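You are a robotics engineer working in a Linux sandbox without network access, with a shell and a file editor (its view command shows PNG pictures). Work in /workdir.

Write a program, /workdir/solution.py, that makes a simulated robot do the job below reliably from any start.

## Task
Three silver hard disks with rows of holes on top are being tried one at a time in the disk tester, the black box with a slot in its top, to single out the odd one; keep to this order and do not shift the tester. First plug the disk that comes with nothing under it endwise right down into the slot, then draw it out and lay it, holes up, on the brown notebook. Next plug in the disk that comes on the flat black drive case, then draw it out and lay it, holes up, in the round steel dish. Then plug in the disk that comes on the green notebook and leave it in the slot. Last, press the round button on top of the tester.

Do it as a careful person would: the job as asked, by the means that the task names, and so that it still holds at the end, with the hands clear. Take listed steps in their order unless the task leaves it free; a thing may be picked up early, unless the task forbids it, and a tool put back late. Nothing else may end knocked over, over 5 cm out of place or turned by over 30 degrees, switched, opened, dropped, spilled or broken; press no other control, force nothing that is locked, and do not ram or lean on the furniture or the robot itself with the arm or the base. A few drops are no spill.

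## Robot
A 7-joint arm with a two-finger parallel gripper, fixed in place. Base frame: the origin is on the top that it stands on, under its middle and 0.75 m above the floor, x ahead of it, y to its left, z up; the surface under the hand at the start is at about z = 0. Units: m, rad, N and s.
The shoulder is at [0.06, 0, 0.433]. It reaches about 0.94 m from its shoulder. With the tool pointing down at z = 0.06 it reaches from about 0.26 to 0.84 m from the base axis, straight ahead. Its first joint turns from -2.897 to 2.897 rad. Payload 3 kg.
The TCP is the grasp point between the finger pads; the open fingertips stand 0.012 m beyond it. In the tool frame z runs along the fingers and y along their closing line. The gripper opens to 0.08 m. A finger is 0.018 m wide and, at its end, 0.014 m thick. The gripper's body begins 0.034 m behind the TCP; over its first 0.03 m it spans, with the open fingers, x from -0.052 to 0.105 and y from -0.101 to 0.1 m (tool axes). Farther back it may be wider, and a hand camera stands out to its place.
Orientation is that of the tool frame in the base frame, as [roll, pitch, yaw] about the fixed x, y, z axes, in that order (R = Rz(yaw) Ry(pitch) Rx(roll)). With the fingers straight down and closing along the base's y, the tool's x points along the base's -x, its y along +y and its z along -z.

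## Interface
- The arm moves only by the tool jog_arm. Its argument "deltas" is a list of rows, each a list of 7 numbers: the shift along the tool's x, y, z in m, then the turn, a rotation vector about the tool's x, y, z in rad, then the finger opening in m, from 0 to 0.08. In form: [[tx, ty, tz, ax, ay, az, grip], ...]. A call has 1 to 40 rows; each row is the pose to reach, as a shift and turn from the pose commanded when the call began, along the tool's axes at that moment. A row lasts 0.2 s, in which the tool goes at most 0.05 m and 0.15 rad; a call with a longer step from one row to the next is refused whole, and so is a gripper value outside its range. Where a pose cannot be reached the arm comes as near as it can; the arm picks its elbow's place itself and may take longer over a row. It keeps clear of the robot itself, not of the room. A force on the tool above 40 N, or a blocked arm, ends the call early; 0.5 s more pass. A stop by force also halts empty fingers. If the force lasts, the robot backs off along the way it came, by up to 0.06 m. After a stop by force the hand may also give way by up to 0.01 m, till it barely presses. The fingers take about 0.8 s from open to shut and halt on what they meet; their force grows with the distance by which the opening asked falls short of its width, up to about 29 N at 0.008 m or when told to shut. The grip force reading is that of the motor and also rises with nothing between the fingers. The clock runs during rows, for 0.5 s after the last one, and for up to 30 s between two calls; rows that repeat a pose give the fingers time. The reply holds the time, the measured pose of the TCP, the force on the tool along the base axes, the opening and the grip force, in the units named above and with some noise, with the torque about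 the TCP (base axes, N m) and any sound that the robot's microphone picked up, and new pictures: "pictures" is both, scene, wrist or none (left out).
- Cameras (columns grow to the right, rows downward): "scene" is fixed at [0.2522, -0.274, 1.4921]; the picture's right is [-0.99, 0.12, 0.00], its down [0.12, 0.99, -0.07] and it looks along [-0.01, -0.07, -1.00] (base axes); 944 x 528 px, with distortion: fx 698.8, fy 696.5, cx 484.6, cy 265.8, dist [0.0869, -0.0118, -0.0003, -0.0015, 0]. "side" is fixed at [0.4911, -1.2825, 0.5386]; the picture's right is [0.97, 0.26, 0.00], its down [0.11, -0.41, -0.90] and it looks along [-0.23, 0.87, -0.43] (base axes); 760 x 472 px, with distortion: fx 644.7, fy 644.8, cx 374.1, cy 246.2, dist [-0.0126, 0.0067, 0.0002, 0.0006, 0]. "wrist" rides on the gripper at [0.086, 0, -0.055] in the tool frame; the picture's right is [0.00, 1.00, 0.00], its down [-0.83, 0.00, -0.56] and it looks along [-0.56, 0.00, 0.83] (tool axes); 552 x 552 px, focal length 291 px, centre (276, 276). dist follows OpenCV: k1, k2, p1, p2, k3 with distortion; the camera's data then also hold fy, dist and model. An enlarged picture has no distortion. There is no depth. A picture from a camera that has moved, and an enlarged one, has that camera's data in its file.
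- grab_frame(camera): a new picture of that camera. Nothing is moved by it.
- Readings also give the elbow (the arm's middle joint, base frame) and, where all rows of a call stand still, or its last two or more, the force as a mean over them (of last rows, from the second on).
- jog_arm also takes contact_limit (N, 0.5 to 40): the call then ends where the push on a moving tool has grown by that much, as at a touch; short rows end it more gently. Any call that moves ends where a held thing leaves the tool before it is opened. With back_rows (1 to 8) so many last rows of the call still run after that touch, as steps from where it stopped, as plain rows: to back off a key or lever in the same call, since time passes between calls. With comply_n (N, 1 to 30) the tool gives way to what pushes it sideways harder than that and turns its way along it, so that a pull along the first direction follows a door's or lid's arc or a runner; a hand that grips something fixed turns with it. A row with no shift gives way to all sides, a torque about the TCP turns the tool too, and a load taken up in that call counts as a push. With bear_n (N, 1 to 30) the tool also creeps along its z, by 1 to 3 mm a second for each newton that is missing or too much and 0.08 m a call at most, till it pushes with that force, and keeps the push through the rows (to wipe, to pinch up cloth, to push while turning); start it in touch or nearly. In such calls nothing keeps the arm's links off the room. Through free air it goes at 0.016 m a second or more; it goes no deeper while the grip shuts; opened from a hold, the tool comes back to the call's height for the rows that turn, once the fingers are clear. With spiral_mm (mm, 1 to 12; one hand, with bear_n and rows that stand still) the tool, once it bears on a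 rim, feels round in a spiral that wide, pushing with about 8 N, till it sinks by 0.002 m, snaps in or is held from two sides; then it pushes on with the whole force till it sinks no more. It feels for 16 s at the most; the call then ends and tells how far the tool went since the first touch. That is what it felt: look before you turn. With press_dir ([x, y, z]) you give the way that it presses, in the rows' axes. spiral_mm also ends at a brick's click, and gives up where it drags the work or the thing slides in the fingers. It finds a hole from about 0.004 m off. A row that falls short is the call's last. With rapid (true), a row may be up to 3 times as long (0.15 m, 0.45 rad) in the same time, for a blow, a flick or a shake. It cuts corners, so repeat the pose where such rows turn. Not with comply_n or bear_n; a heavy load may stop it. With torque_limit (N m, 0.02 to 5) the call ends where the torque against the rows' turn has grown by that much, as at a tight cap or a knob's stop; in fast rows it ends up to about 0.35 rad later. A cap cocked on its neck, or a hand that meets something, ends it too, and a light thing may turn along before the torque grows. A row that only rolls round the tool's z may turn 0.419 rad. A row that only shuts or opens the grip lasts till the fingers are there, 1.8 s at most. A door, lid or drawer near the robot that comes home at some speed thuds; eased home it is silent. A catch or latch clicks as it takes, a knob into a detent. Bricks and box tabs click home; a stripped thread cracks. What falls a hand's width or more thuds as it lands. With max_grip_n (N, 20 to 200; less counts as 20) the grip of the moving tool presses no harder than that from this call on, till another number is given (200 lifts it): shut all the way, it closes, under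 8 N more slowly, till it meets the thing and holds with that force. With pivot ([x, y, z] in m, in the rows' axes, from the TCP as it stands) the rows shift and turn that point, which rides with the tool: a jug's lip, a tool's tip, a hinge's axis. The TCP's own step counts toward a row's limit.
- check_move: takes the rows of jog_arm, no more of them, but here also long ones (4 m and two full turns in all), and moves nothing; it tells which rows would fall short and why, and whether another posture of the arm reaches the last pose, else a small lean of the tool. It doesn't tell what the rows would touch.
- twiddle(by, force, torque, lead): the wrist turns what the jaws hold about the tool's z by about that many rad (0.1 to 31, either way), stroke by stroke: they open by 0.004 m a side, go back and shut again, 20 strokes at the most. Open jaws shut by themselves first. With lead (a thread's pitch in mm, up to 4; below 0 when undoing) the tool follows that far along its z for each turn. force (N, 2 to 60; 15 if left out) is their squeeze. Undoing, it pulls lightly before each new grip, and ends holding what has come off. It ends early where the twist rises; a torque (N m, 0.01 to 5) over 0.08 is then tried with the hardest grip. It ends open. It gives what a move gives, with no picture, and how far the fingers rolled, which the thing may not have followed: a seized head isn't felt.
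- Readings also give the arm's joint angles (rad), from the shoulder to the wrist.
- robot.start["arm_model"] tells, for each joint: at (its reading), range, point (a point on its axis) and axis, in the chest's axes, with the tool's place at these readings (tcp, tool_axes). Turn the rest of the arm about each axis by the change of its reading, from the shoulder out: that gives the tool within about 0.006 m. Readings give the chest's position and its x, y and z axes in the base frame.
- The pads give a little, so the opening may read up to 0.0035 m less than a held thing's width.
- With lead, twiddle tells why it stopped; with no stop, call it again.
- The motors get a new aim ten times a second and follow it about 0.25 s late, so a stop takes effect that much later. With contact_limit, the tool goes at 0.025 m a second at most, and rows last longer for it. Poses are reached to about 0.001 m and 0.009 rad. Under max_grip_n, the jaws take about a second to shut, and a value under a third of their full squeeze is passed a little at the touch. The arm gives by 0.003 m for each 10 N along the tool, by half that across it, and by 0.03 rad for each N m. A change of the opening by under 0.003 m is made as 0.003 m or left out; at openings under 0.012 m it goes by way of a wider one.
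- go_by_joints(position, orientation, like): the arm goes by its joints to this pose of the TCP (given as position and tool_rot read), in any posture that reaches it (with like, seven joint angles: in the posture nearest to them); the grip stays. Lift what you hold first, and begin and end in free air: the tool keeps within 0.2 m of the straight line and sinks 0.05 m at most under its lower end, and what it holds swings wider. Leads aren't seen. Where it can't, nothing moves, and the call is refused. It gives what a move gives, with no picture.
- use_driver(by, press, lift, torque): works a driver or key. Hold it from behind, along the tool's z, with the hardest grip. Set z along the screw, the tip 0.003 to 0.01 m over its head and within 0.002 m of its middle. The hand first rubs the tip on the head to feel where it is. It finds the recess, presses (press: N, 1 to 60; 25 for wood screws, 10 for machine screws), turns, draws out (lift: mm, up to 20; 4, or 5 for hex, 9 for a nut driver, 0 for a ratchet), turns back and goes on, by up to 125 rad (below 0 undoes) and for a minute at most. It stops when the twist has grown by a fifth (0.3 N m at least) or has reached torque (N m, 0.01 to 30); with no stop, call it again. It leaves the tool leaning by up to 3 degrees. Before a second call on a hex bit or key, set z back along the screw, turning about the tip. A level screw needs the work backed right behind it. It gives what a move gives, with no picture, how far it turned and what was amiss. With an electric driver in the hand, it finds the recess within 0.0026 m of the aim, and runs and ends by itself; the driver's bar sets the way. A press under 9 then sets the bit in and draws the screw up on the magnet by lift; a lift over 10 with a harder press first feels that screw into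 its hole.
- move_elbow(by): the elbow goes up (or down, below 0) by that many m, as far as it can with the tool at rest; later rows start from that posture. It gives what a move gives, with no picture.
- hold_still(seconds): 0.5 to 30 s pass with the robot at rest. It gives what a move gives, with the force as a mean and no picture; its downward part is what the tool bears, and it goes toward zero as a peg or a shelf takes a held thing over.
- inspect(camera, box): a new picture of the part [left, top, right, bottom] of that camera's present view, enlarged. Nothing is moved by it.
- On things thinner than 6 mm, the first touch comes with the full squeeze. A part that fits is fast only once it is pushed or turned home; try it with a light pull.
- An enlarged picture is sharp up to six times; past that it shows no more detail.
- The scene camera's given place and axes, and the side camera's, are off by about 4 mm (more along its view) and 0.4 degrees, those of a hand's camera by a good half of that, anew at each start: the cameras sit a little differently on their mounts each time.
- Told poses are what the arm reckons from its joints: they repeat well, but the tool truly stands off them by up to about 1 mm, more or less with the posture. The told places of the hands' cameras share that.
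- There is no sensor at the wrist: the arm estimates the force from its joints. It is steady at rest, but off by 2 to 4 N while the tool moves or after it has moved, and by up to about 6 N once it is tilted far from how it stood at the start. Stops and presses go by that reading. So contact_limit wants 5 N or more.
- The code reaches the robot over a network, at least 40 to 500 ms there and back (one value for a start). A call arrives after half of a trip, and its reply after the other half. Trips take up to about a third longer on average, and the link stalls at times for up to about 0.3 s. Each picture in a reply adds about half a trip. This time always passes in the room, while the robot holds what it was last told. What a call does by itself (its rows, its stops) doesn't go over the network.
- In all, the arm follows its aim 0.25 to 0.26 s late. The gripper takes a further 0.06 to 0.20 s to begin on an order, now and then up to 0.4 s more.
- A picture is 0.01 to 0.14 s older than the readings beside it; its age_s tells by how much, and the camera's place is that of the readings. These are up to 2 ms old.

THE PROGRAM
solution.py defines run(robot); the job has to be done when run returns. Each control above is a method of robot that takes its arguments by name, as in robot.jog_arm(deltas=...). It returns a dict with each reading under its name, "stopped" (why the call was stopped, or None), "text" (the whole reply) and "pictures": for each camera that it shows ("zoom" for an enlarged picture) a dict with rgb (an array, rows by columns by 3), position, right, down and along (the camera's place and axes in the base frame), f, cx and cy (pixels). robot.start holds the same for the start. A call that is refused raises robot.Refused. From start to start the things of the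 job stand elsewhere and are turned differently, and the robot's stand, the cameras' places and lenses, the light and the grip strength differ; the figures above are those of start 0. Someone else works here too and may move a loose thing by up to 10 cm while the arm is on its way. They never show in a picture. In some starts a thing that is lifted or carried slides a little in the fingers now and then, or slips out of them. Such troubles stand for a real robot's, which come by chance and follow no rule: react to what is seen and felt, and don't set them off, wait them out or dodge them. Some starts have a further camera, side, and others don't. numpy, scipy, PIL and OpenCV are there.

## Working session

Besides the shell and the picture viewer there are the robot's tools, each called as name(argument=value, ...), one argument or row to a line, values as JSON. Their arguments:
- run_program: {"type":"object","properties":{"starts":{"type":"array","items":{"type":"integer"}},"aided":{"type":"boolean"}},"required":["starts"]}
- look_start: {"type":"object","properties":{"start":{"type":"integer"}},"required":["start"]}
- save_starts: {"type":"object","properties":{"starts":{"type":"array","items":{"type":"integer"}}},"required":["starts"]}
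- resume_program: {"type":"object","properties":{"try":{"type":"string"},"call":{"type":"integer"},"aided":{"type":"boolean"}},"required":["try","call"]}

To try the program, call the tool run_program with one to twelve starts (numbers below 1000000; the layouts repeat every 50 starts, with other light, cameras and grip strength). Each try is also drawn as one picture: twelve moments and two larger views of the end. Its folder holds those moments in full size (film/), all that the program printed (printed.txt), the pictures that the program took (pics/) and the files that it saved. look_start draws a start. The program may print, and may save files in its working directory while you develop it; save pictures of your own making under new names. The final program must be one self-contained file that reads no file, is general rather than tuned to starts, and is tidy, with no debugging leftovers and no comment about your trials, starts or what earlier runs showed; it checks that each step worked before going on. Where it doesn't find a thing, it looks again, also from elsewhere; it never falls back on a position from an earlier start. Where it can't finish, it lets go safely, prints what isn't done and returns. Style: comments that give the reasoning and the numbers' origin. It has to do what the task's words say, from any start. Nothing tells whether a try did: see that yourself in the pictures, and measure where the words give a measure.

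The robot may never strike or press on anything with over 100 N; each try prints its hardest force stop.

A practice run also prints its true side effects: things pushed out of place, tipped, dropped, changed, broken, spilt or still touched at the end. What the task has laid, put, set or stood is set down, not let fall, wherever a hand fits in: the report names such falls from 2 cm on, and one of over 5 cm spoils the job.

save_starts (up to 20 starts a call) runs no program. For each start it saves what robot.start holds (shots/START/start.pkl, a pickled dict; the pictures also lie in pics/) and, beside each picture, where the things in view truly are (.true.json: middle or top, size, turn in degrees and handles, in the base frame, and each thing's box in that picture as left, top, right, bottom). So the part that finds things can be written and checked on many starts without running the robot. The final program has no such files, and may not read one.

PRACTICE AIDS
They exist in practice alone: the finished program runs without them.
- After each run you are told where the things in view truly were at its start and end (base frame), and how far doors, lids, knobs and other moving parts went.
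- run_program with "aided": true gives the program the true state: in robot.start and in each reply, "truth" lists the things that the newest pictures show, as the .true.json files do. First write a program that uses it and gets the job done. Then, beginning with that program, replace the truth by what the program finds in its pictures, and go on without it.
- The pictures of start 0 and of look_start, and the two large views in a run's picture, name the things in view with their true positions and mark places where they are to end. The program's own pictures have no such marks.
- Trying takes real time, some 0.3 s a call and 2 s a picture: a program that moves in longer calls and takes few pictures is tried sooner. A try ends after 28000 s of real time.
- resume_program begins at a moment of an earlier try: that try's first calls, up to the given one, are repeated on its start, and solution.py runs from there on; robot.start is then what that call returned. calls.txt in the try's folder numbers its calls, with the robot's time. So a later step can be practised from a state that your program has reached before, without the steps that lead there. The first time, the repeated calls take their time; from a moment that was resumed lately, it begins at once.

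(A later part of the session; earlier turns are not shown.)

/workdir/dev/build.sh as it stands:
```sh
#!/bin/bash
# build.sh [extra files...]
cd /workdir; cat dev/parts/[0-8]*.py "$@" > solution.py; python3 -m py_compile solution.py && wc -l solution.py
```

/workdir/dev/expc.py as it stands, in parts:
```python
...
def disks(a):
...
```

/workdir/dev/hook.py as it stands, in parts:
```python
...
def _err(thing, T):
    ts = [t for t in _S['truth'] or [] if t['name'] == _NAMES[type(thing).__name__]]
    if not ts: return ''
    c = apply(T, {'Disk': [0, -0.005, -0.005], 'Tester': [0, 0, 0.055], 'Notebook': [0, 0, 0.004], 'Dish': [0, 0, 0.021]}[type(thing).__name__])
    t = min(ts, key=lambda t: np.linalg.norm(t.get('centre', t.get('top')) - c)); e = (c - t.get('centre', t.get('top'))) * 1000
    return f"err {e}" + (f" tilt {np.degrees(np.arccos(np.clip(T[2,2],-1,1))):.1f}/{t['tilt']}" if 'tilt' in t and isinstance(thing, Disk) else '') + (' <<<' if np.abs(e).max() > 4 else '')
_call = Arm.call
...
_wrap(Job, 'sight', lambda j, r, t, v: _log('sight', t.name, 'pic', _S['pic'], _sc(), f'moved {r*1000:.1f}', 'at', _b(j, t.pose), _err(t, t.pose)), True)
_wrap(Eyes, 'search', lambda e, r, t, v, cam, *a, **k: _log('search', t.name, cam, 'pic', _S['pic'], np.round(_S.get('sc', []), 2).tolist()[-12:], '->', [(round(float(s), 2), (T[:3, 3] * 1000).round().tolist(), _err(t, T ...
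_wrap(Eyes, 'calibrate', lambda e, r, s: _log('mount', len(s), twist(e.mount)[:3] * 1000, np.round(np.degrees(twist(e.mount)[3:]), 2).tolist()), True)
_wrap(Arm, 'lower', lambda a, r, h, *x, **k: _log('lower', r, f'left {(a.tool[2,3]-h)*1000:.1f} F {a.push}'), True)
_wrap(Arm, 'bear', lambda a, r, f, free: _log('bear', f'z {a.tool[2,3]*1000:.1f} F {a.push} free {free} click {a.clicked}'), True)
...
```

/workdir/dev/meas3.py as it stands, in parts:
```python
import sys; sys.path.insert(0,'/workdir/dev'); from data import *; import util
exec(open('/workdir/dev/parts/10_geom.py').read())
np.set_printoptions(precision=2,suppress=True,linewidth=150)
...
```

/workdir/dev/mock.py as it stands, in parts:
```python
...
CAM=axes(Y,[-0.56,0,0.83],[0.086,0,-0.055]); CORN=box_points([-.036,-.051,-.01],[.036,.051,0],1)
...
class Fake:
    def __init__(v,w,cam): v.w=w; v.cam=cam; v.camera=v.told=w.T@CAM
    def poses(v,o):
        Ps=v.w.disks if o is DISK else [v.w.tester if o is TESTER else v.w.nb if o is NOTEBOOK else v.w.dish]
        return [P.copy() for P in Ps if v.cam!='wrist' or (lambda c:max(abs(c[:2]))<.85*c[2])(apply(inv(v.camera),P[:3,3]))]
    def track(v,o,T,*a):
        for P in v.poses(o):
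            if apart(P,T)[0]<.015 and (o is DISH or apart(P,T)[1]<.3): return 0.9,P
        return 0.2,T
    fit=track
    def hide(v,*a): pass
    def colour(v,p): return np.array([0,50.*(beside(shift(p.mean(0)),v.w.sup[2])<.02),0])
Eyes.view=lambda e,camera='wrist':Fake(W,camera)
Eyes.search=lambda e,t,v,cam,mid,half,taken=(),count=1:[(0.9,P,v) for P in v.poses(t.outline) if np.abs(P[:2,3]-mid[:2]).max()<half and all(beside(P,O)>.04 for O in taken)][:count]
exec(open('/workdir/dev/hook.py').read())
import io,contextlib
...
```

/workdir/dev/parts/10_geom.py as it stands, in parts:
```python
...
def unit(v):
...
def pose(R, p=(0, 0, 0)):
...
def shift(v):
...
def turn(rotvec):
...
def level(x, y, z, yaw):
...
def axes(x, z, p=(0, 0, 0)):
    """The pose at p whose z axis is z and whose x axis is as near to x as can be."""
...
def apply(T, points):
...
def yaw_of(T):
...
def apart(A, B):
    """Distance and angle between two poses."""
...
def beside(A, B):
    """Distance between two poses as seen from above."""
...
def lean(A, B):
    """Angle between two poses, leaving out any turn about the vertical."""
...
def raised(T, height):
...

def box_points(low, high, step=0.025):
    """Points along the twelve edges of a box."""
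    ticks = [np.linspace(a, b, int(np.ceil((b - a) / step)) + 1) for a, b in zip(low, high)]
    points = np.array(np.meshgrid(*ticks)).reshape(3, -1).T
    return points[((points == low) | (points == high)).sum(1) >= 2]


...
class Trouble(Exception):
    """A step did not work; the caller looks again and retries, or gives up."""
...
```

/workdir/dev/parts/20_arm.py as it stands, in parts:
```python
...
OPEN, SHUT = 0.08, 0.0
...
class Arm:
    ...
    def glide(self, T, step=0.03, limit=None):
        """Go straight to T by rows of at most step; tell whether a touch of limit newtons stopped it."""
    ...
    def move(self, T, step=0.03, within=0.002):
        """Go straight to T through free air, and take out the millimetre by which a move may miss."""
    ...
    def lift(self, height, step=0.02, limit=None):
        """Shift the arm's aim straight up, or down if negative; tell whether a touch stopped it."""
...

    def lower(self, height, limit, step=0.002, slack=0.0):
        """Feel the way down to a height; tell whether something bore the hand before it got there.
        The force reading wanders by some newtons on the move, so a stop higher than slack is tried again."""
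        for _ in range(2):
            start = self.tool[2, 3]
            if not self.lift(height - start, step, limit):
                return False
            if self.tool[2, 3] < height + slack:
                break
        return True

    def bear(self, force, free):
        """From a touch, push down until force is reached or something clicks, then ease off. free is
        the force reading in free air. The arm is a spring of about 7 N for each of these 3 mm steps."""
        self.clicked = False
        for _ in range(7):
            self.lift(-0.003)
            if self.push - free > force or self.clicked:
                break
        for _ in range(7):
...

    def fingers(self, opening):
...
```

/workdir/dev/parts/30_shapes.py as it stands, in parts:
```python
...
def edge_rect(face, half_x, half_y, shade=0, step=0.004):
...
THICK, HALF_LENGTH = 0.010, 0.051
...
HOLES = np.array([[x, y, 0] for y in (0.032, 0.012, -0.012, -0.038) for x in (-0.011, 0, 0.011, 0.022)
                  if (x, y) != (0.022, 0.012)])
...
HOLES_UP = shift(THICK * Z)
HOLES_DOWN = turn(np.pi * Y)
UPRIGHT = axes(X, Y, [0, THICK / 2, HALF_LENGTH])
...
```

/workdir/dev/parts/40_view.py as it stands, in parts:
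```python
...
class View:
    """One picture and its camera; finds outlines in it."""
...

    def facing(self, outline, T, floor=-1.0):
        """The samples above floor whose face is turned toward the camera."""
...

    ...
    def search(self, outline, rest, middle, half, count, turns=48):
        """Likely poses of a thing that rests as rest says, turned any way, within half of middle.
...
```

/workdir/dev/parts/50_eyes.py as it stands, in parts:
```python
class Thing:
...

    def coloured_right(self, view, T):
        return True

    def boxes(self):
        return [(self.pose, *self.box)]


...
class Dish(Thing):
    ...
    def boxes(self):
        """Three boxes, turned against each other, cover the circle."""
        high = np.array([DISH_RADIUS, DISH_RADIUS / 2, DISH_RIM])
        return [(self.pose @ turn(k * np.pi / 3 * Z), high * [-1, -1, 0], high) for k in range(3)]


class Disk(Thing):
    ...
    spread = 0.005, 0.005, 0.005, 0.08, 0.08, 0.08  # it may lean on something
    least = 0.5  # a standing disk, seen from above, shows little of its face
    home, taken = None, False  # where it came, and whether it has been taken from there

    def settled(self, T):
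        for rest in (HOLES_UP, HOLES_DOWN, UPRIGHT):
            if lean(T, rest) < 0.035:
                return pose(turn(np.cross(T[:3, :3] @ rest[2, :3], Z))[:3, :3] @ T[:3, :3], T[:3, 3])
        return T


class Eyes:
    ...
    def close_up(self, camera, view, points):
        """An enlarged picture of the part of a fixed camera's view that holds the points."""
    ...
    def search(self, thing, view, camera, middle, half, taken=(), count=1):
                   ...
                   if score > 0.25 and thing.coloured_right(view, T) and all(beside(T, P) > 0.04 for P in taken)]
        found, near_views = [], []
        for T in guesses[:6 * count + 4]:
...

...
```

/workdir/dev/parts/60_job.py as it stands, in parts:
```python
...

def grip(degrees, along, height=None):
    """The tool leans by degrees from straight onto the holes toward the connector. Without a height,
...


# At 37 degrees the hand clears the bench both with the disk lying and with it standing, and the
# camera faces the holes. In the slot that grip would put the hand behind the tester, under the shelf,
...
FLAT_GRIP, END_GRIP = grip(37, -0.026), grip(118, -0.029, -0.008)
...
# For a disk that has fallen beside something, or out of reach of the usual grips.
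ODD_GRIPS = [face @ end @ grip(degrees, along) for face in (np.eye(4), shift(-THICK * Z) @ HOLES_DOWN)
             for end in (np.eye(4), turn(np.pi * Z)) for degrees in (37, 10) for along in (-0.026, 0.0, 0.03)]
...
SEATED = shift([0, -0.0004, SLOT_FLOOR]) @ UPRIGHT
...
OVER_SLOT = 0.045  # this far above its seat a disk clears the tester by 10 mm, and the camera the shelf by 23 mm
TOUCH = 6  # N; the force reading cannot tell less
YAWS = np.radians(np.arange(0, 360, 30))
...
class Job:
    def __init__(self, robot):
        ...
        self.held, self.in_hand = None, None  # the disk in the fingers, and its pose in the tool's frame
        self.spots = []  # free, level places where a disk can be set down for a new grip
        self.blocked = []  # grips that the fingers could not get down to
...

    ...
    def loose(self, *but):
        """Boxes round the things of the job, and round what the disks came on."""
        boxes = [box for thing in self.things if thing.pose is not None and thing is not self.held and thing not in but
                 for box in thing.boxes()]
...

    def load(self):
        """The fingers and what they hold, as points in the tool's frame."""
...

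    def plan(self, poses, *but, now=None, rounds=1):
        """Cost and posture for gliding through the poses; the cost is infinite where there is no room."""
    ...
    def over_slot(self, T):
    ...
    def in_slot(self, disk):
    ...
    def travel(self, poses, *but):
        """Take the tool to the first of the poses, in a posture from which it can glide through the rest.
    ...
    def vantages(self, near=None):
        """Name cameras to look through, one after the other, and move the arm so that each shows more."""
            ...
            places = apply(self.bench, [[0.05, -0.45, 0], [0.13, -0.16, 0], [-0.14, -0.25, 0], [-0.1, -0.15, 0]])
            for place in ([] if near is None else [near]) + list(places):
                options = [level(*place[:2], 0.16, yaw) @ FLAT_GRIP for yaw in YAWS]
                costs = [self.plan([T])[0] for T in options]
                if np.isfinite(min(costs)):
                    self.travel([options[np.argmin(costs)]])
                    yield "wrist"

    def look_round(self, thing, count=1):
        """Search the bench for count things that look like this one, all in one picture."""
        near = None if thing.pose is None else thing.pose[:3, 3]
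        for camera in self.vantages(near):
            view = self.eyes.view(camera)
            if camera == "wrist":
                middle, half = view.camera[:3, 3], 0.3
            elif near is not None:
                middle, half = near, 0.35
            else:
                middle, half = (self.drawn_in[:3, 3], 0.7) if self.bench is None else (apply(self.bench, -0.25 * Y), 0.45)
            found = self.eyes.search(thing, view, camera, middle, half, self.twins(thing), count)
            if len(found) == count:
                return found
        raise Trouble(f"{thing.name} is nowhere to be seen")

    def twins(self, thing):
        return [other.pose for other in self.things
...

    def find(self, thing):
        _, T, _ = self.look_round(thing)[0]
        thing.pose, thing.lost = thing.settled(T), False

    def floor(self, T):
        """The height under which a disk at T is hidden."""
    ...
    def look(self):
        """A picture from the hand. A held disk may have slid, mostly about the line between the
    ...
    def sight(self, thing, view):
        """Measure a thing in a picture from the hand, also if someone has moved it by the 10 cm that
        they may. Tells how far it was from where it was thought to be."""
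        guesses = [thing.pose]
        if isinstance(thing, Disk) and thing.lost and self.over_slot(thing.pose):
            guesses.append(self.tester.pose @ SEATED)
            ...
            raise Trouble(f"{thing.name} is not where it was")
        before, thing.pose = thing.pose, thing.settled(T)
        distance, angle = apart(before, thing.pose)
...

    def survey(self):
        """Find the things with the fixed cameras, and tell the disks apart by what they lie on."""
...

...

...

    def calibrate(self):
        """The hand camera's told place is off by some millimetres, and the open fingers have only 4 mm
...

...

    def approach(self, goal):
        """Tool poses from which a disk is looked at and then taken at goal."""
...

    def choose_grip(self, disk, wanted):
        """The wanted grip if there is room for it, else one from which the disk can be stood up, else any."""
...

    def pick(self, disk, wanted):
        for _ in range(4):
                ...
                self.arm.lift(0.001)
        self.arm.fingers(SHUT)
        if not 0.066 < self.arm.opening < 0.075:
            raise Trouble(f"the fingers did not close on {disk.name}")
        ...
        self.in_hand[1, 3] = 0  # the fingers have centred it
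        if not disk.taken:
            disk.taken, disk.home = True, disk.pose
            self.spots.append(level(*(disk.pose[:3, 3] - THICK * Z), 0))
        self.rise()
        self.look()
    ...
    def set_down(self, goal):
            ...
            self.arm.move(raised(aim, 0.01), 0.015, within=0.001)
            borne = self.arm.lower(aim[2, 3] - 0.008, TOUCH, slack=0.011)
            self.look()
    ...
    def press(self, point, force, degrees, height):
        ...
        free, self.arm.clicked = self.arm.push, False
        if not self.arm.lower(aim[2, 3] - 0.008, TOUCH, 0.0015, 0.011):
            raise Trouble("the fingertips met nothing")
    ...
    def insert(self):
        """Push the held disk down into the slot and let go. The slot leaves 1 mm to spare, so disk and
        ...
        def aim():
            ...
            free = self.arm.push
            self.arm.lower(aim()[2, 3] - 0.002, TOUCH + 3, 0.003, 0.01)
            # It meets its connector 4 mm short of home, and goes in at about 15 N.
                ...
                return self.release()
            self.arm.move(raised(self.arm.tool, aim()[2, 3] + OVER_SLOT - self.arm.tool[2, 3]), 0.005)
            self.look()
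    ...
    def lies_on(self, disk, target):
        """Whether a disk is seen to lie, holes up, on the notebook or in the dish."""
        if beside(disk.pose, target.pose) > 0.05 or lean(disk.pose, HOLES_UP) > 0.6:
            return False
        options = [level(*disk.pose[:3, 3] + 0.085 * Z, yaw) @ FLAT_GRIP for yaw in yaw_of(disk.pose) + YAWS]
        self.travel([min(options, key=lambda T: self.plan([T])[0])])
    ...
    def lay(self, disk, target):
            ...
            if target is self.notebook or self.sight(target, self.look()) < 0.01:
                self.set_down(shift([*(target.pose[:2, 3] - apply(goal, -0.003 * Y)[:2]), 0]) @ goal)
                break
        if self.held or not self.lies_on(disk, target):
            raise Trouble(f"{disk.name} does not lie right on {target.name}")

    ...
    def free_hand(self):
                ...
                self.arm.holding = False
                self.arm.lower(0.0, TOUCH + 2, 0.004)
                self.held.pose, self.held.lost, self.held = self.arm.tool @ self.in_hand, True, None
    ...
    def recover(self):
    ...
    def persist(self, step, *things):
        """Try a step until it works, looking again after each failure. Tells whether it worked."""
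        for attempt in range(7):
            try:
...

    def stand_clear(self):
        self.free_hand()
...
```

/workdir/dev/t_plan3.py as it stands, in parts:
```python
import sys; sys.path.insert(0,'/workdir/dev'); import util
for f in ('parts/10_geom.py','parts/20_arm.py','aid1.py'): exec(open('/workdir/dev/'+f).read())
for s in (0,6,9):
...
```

View /tmp/m.png

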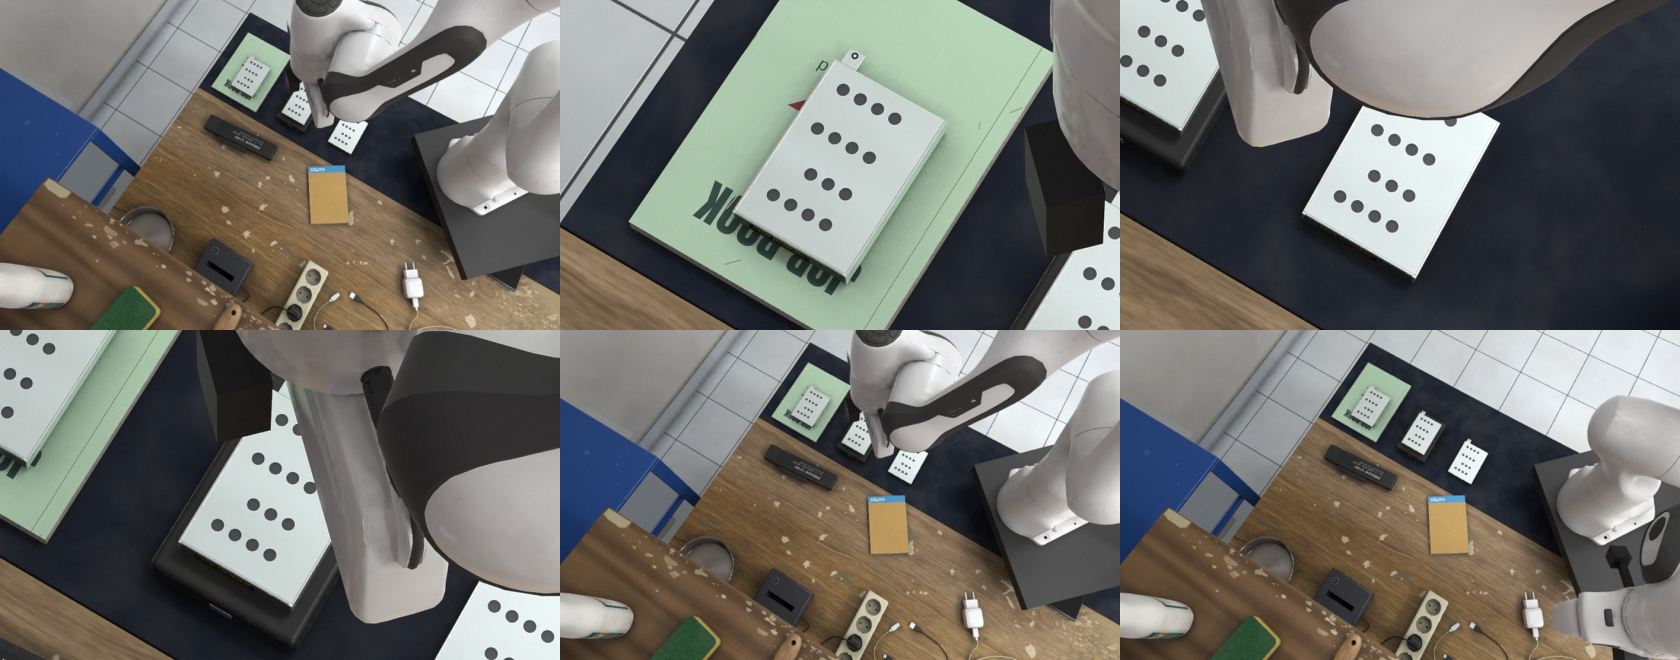

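```bash
cd /workdir; python3 - <<'EOF'
def sub(p,pairs):
    s=open(p).read()
    for a,b in pairs:
        if isinstance(a,tuple): a=s[s.index(a[0]):s.index(a[1])]
        assert s.count(a)==1,(s.count(a),a)
        s=s.replace(a,b)
    open(p,'w').write(s)
open('dev/sub.py','w').write('''def sub(p,pairs):
    p='/workdir/dev/parts/'+p; s=open(p).read()
    for a,b in pairs:
        if isinstance(a,tuple): a=s[s.index(a[0]):s.index(a[1],s.index(a[0]))]
        assert s.count(a)==1,(s.count(a),a)
        s=s.replace(a,b)
    open(p,'w').write(s)
''')
import sys; sys.path.insert(0,'dev'); from sub import sub
sub('50_eyes.py',[
('''    def coloured_right(self, view, T):
        return True
''','''    def convincing(self, score, T, view, expected=False):
        """Whether a match in a picture can be believed. expected: it lies where the thing was last seen."""
        return score >= self.least

    def coloured_right(self, view, T):
        return True
'''),
('''    least = 0.5  # a standing disk, seen from above, shows little of its face
    home, taken = None, False  # where it came, and whether it has been taken from there

    def settled(self, T):
        for rest in (HOLES_UP, HOLES_DOWN, UPRIGHT):
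            if lean(T, rest) < 0.035:
                return pose(turn(np.cross(T[:3, :3] @ rest[2, :3], Z))[:3, :3] @ T[:3, :3], T[:3, 3])
        return T
''','''    least = 0.72
    laid = False  # whether it was last set down, not let fall, where it belongs

    def convincing(self, score, T, view, expected=False):
        """Seen end on, a disk is just a few straight lines, which other things have too, and scores
        from 0.55; so such a match counts only where the disk is expected."""
        face = abs(unit(view.camera[:3, 3] - T[:3, 3]) @ T[:3, 2])
        if expected:
            return score >= (self.least if face > 0.6 else 0.5)
        return score >= self.least and face > 0.3 and apply(T, HOLES)[:, 2].min() > -0.015

    def settled(self, T):
        for rest in (HOLES_UP, HOLES_DOWN, UPRIGHT):
            if lean(T, rest) < 0.035:
                R = turn(np.cross(T[:3, :3] @ rest[2, :3], Z))[:3, :3] @ T[:3, :3]
                return pose(R, [*T[:2, 3], max(T[2, 3], rest[2, 3])])  # it cannot be in the bench
        return T
'''),
(('''        found, near_views = [], []''','''    def calibrate('''),'''        places, near_views = [], []
        # A second pass allows for a thing that leans far, or stands higher, than any of its rests.
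        for wider, T in [(1, T) for T in guesses[:6 * count + 4]] + [(3, T) for T in guesses[:3 * count]]:
            # A fixed camera is too far off to tell a thing from chance edges without enlarging it.
            near = view if camera == "wrist" else next((v for P, v in near_views if beside(T, P) < 0.02), None)
            if near is None and len(near_views) < count + 3:
                near = self.close_up(camera, view, apply(T, thing.outline[:, :3]))
                near_views.append((T, near))
            if near is not None:
                score, T = near.track(thing.outline, T, wider * np.array(thing.spread))
                if thing.convincing(score, T, near) and all(beside(T, P) > 0.04 for P in taken):
                    places = self.distinct(places + [(score, T, near)])
            if len(places) >= count and places[count - 1][0] > 0.8:
                break
        return places[:count]

    @staticmethod
    def distinct(found):
        """Of matches that overlap, keep the best."""
        places = []
        for place in sorted(found, key=lambda place: -place[0]):
            if all(beside(place[1], other[1]) > 0.04 for other in places):
                places.append(place)
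        return places

'''),
])
sub('20_arm.py',[
(('''    def lower(''','''    def bear('''),'''    def lower(self, T, limit, step=0.002, slack=0.0):
        """Feel the way down to T; tell whether something bore the hand before it got there.
        The force reading wanders by some newtons on the move, so a stop higher than slack is tried again."""
        for _ in range(2):
            if not self.glide(T, step, limit):
                return False
            if self.tool[2, 3] < T[2, 3] + slack:
                break
        return True

'''),
])
sub('60_job.py',[
(('''def grip(degrees''','''# At 37 degrees'''),'''def grip(degrees, along, height=None, spare=0.001):
    """The tool leans by degrees from straight onto the holes toward the connector. Without a height,
    the fingertips end spare above whatever the disk lies on."""
    sin, cos = np.sin(np.radians(degrees)), np.cos(np.radians(degrees))
    height = 0.012 * cos + 0.009 * sin + spare - THICK if height is None else height
    return axes(cos * Y + sin * Z, sin * Y - cos * Z, [0, along, height])


'''),
('face @ end @ grip(degrees, along) for','face @ end @ grip(degrees, along, spare=0.002) for'),
('''        self.spots = []  # free''','''        self.supports = []  # boxes round what the disks came on
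        self.spots = []  # free'''),
(('''        boxes = [box for thing in self.things if thing.pose is not None''','''    def load('''),'''        return self.supports + [box for thing in self.things for box in thing.boxes()
                                if thing is not self.held and thing not in but]

'''),
(('''    def look_round(''','''    def twins('''),'''    def look_round(self, thing, count=1):
        """Search the bench for count things that look like this one; yields each picture's full set."""
        near = None if thing.pose is None else thing.pose[:3, 3]
        for camera in self.vantages(near):
            view = self.eyes.view(camera)
            if camera == "wrist":
                middle, half = view.ahead(), 0.3
            elif near is not None:
                middle, half = near, 0.35
            else:
                middle, half = (self.drawn_in[:3, 3], 0.7) if self.bench is None else (apply(self.bench, -0.25 * Y), 0.45)
            found = self.eyes.search(thing, view, camera, middle, half, self.twins(thing), count)
            if len(found) == count:
                yield found
        raise Trouble(f"{thing.name} is nowhere to be seen")

'''),
('_, T, _ = self.look_round(thing)[0]','_, T, _ = next(self.look_round(thing))[0]'),
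(('''        guesses = [thing.pose]
''','''        before, thing.pose = thing.pose'''),'''        expected = [] if thing.lost else [thing.pose]
        if isinstance(thing, Disk) and thing.lost and self.over_slot(thing.pose):
            expected.append(self.tester.pose @ SEATED)  # it may have dropped into the slot
        found = []
        for guess in expected:
            score, T = view.track(thing.outline, guess, thing.spread, self.floor(guess) if isinstance(thing, Disk) else -1.0)
            if thing.convincing(score, T, view, apart(T, guess)[0] < 0.015):
                found.append((score, T))
        if all(score < 0.7 for score, _ in found):
            places = self.eyes.search(thing, view, "wrist", thing.pose[:3, 3], 0.14, self.twins(thing))
            found += [place[:2] for place in places]
        thing.lost = not found
        if thing.lost:
            raise Trouble(f"{thing.name} is not where it was")
        _, T = max(found, key=lambda place: place[0])
'''),
(('''    def survey(''','''    def calibrate('''),'''    def sort_disks(self):
        """Find the three disks, and tell them apart by what they lie on: the greenest surround is the
        notebook's, and the drive case holds its disk 16 mm higher than the bare bench does."""
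        sample = Disk("a row of three disks")
        sample.rests, sample.spread, sample.least = [raised(HOLES_UP, 0.008)], (0.005, 0.005, 0.012, 0.01, 0.01, 0.08), 0.8
        rim = edge_rect(shift(-THICK * Z), 0.044, 0.062)[:, :3]
        for found in self.look_round(sample, 3):
            greenness = [view.colour(apply(T, rim)) @ [-0.5, 1, -0.5] for _, T, view in found]
            _, third, _ = found.pop(np.argmax(greenness))
            first, second = sorted((T for _, T, _ in found), key=lambda T: T[2, 3])
            if second[2, 3] - first[2, 3] > 0.007:
                break
        for disk, T, height in zip(self.disks, (first, second, third), (0.0, 0.016, 0.007)):
            under = level(*T[:2, 3], height, yaw_of(T))
            disk.pose, disk.lost = under @ HOLES_UP, False
            self.supports.append((under, [-0.046, -0.071, -height], [0.046, 0.061, 0]))
            self.spots.append(under @ shift(-0.005 * Y))

    def survey(self):
        if self.bench is None:
            self.find(self.tester)
            self.bench = self.tester.pose
        if self.disks[0].pose is None:
            self.sort_disks()
        for thing in (self.notebook, self.dish):
            if thing.lost:
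                self.find(thing)

'''),
(('''    def approach(''','''    def choose_grip('''),'''    def above(self, goal, distance):
        """The pose from which the open fingers come down on goal, square to their closing line."""
        return shift(distance * unit(Z - goal[2, 1] * goal[:3, 1])) @ goal

    def approach(self, goal):
        """Tool poses from which a disk is looked at and then taken at goal."""
        return [self.above(goal, OVER_SLOT if self.over_slot(goal) else 0.07), goal]

'''),
(('''    def pick(''','''        self.arm.fingers(SHUT)
        if not 0.066'''),'''    def reach_round(self, disk, chosen):
        """Bring the open fingers round a disk, looking at it at each stage; tell whether it stayed put."""
        distance, angle = apart(self.arm.tool, disk.pose @ chosen)
        if not self.in_slot(disk) or distance > 0.01 or angle > 0.1:  # else they are still round it
            self.travel(self.approach(disk.pose @ chosen), disk)
            if self.sight(disk, self.look()) > 0.02:
                return False
            self.arm.move(self.above(disk.pose @ chosen, 0.03))
            if self.sight(disk, self.look()) > 0.006:
                return False
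            goal = disk.pose @ chosen
            self.arm.move(self.above(goal, 0.025), within=0.001)
            if self.arm.lower(goal, TOUCH + 2, 0.004, 0.003):
                if self.arm.tool[2, 3] > goal[2, 3] + 0.003:
                    if self.sight(disk, self.look()) < 0.004:
                        self.blocked.append(chosen)
                    raise Trouble(f"something is in the way of the fingers at {disk.name}")
                self.arm.lift(0.001)
        return self.sight(disk, self.look()) < 0.005

    def pick(self, disk, wanted):
        if not any(self.reach_round(disk, self.choose_grip(disk, wanted)) for _ in range(4)):
            raise Trouble(f"{disk.name} does not stay put")
'''),
('''        if not disk.taken:
            disk.taken, disk.home = True, disk.pose
            self.spots.append(level(*(disk.pose[:3, 3] - THICK * Z), 0))
''','''        disk.laid = False
        if lean(disk.pose, HOLES_UP) < 0.01 and disk.pose[2, 3] < THICK + 0.002:
            self.spots.append(level(*disk.pose[:2, 3], 0, 0))  # where it lay flat, the bench is bare
'''),
('self.arm.lower(aim[2, 3] - 0.008, TOUCH, slack=0.011)','self.arm.lower(raised(aim, -0.008), TOUCH, slack=0.011)'),
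('self.arm.lower(aim[2, 3] - 0.008, TOUCH, 0.0015, 0.011)','self.arm.lower(raised(aim, -0.008), TOUCH, 0.0015, 0.011)'),
('self.arm.lower(aim()[2, 3] - 0.002, TOUCH + 3, 0.003, 0.01)','self.arm.lower(at_height(self.arm.tool, aim()[2, 3] - 0.002), TOUCH + 3, 0.003, 0.01)'),
('self.arm.move(raised(self.arm.tool, aim()[2, 3] + OVER_SLOT - self.arm.tool[2, 3]), 0.005)','self.arm.move(at_height(self.arm.tool, aim()[2, 3] + OVER_SLOT), 0.005)'),
('self.arm.lower(0.0, TOUCH + 2, 0.004)','self.arm.lower(at_height(self.arm.tool, 0.0), TOUCH + 2, 0.004)'),
('''        if beside(disk.pose, target.pose) > 0.05 or lean(disk.pose, HOLES_UP) > 0.6:
            return False
''','''        if not disk.laid:
            return False
'''),
(''', 0]) @ goal)
                break
        if self.held or not''',''', 0]) @ goal)
                disk.laid = True
                break
        if not'''),
(('''        for attempt in range(7):''','''    def stand_clear'''),'''        patience = 24  # a slip is chance and costs little of it; other failures tend to repeat
        while patience > 0:
            try:
                if patience < 24:
                    self.recover()
                step(*things)
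                return True
            except Trouble as trouble:
                print(f"Trouble: {trouble}.")
                patience -= 1 if isinstance(trouble, Dropped) else 3
        return False

'''),
('''            for place in ([] if near is None else [near]) + list(places):
                options = [level(*place[:2], 0.16, yaw) @ FLAT_GRIP for yaw in YAWS]
                costs = [self.plan([T])[0] for T in options]
                if np.isfinite(min(costs)):
                    self.travel([options[np.argmin(costs)]])
                    yield "wrist"
''','''            for place in ([] if near is None else [near]) + list(places):
                yield from self.visit([level(*place[:2], 0.16, yaw) @ FLAT_GRIP for yaw in YAWS])
            # A disk that stands or leans shows its face only from the side.
            for quarter in YAWS.reshape(4, 3) if near is not None else ():
                yield from self.visit([level(*near[:2], 0.03, yaw) @ turn(0.7 * X) @ raised(FLAT_GRIP, 0.13) for yaw in quarter])

    def visit(self, options):
        """Go to the handiest of these poses, if there is room at any, and then name the hand camera."""
        costs = [self.plan([T])[0] for T in options]
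        if np.isfinite(min(costs)):
            self.travel([options[np.argmin(costs)]])
            yield "wrist"
'''),
])
sub('50_eyes.py',[
('''        return [(self.pose, *self.box)]''','''        return [] if self.pose is None else [(self.pose, *self.box)]'''),
('''high * [-1, -1, 0], high) for k in range(3)]''','''high * [-1, -1, 0], high) for k in range(3) if self.pose is not None]'''),
])
sub('40_view.py',[
('''    def facing(''','''    def ahead(self):
        """The point of the bench in the middle of the picture."""
        return self.camera[:3, 3] - self.camera[:3, 2] * self.camera[2, 3] / min(self.camera[2, 2], -0.5)

    def facing('''),
])
sub('10_geom.py',[
('''def box_points(''','''def at_height(T, height):
    return raised(T, height - T[2, 3])


def box_points('''),
])
s=open('dev/hook.py').read()
s=s.replace("f'left {(a.tool[2,3]-h)*1000:.1f}","f'left {(a.tool[2,3]-h[2,3])*1000:.1f}")
s=s.replace("np.round(_S.get('sc', []), 2).tolist()[-12:], '->'","np.round(_S.pop('sc', []), 2).tolist()[-14:], '->'")
s=s.replace("'Tester': [0, 0, 0.055]","'Tester': [0, 0, 0.02]")
s=s.replace("np.abs(e).max() > 4","np.abs(e).max() > 4.5")
open('dev/hook.py','w').write(s)
s=open('dev/mock.py').read()
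s=s.replace("    fit=track\n","    fit=track\n    def ahead(v): return View.ahead(v)\n")
s=s.replace("for P in v.poses(t.outline) if np","for P in v.poses(t.outline) if t.convincing(.9,P,v) and np")
s=s.replace("v.camera=v.told=w.T@CAM","v.camera=v.told=w.T@CAM if cam=='wrist' else axes(X,-Z,[.3,-.2,1.3])")
open('dev/mock.py','w').write(s)
EOF
grep -n "supports" dev/parts/60_job.py; (OMP_NUM_THREADS=1 python3 dev/mock.py drop 0 13 > /tmp/mp1.txt 2>&1 &) ; OMP_NUM_THREADS=1 timeout 575 python3 dev/mock.py move 0 13 > /tmp/mp2.txt 2>&1; sleep 20; cat /tmp/mp1.txt /tmp/mp2.txt | cut -c1-330
```

```text
56:        self.supports = []  # boxes round what the disks came on
69:        return self.supports + [box for thing in self.things for box in thing.boxes()
237:            self.supports.append((under, [-0.046, -0.071, -height], [0.046, 0.061, 0]))
0 {'seed': 0, 'drop': 42} ['drop2 [ 0.2 -0.3] up=True'] calls 261 gap 9 43s the disk slipped out of the fingers. The job is done. 
1 {'seed': 1, 'drop': 24} ['drop1 [-0.1 -0.5] up=False'] calls 234 gap 18 36s the disk slipped out of the fingers. The job is done. 
2 {'seed': 2, 'drop': 42} [] calls 213 gap 18 34s The job is done. 
3 {'seed': 3, 'drop': 40} [] calls 214 gap 18 29s The job is done. 
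4 {'seed': 4, 'drop': 36} ['drop2 [ 0.  -0.3] up=True'] calls 249 gap 18 37s the disk slipped out of the fingers. The job is done. 
5 {'seed': 5, 'drop': 33} ['drop2 [ 0.  -0.6] up=True'] calls 240 gap 18 40s the disk slipped out of the fingers. The job is done. 
6 {'seed': 6, 'drop': 22} ['drop1 [ 0.  -0.3] up=True'] calls 250 gap 18 37s the disk slipped out of the fingers. The job is done. 
7 {'seed': 7, 'drop': 47} [] calls 221 gap 18 29s The job is done. 
8 {'seed': 8, 'drop': 36} ['drop2 [-0.  -0.2] up=False'] calls 242 gap 18 32s the disk slipped out of the fingers. The job is done. 
9 {'seed': 9, 'drop': 21} ['drop1 [ 0.  -0.5] up=False'] calls 237 gap 11 40s the disk slipped out of the fingers. The job is done. 
10 {'seed': 10, 'drop': 39} [] calls 211 gap 18 31s The job is done. 
11 {'seed': 11, 'drop': 7} ['drop0 [-0.1 -0.2] up=True'] calls 249 gap 18 33s the disk slipped out of the fingers. The job is done. 
0 {'seed': 0, 'move': 'tester'} ['move tester [-0.1  0. ]'] calls 247 gap 9 40s there is no room for the arm. there is no room for the arm. there is no room for the arm. there is no room for the arm. there is no room for the arm. there is no room for the arm. there is no room for the arm. there is no room for the arm. Not done: 
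1 {'seed': 1, 'move': 'd0'} ['move d0 [-0.2 -0.6]'] calls 218 gap 11 33s The job is done. 
2 {'seed': 2, 'move': 'tester'} ['move tester [-0.1  0. ]'] calls 135 gap 18 30s there is no room for the arm. there is no room for the arm. there is no room for the arm. there is no room for the arm. there is no room for the arm. there is no room for the arm. there is no room for the arm. there is no room for the arm. Not done:
3 {'seed': 3, 'move': 'd2'} ['move d2 [ 0.2 -0.4]'] calls 214 gap 18 30s The job is done. 
4 {'seed': 4, 'move': 'd2'} ['move d2 [ 0.2 -0.4]'] calls 218 gap 18 33s The job is done. 
5 {'seed': 5, 'move': 'd2'} ['move d2 [ 0.2 -0.5]'] calls 215 gap 18 33s The job is done. 
6 {'seed': 6, 'move': 'd0'} ['move d0 [-0.2 -0.5]'] calls 233 gap 18 33s The job is done. 
7 {'seed': 7, 'move': 'tester'} ['move tester [0.1 0. ]'] calls 233 gap 7 33s The job is done. 
8 {'seed': 8, 'move': 'd2'} ['move d2 [ 0.1 -0.5]'] calls 225 gap 18 32s The job is done. 
9 {'seed': 9, 'move': 'd0'} ['move d0 [-0.1 -0.6]'] calls 219 gap 11 38s The job is done. 
10 {'seed': 10, 'move': 'd2'} ['move d2 [ 0.2 -0.4]'] calls 211 gap 18 31s The job is done. 
11 {'seed': 11, 'move': 'nb'} ['move nb [-0.2 -0.2]'] calls 220 gap 18 30s The job is done. 
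12 {'seed': 12, 'move': 'd1'} ['move d1 [ 0.1 -0.4]'] calls 251 gap 18 36s The job is done. 
```

```bash
cd /workdir; dev/build.sh dev/hook.py; cat > dev/rep.sh <<'EOF'
#!/bin/bash
# rep.sh run-prefix : short report
cd /workdir; for d in runs/$1_start*; do echo "== $d"; grep -a -E "TROUBLE|<<<|passed its limit|blocked|thud|proud [2-9]|lies_on False [0-9]?[0-9]\.|grip \[([2-9]|[0-9][0-9])|moved ([0-9]{2,})" $d/log.txt | grep -a -v -E "search.*(scene|side) pic.*err \[[^]]*\][^<]*<<<" | sed -E 's/ +/ /g; s/; the commanded pose.*one//; s/the (first|second|third) disk/\1/g' | cut -c1-${2:-130} | head -${3:-25}; done
EOF
chmod +x dev/rep.sh
```

```text
1402 solution.py
```

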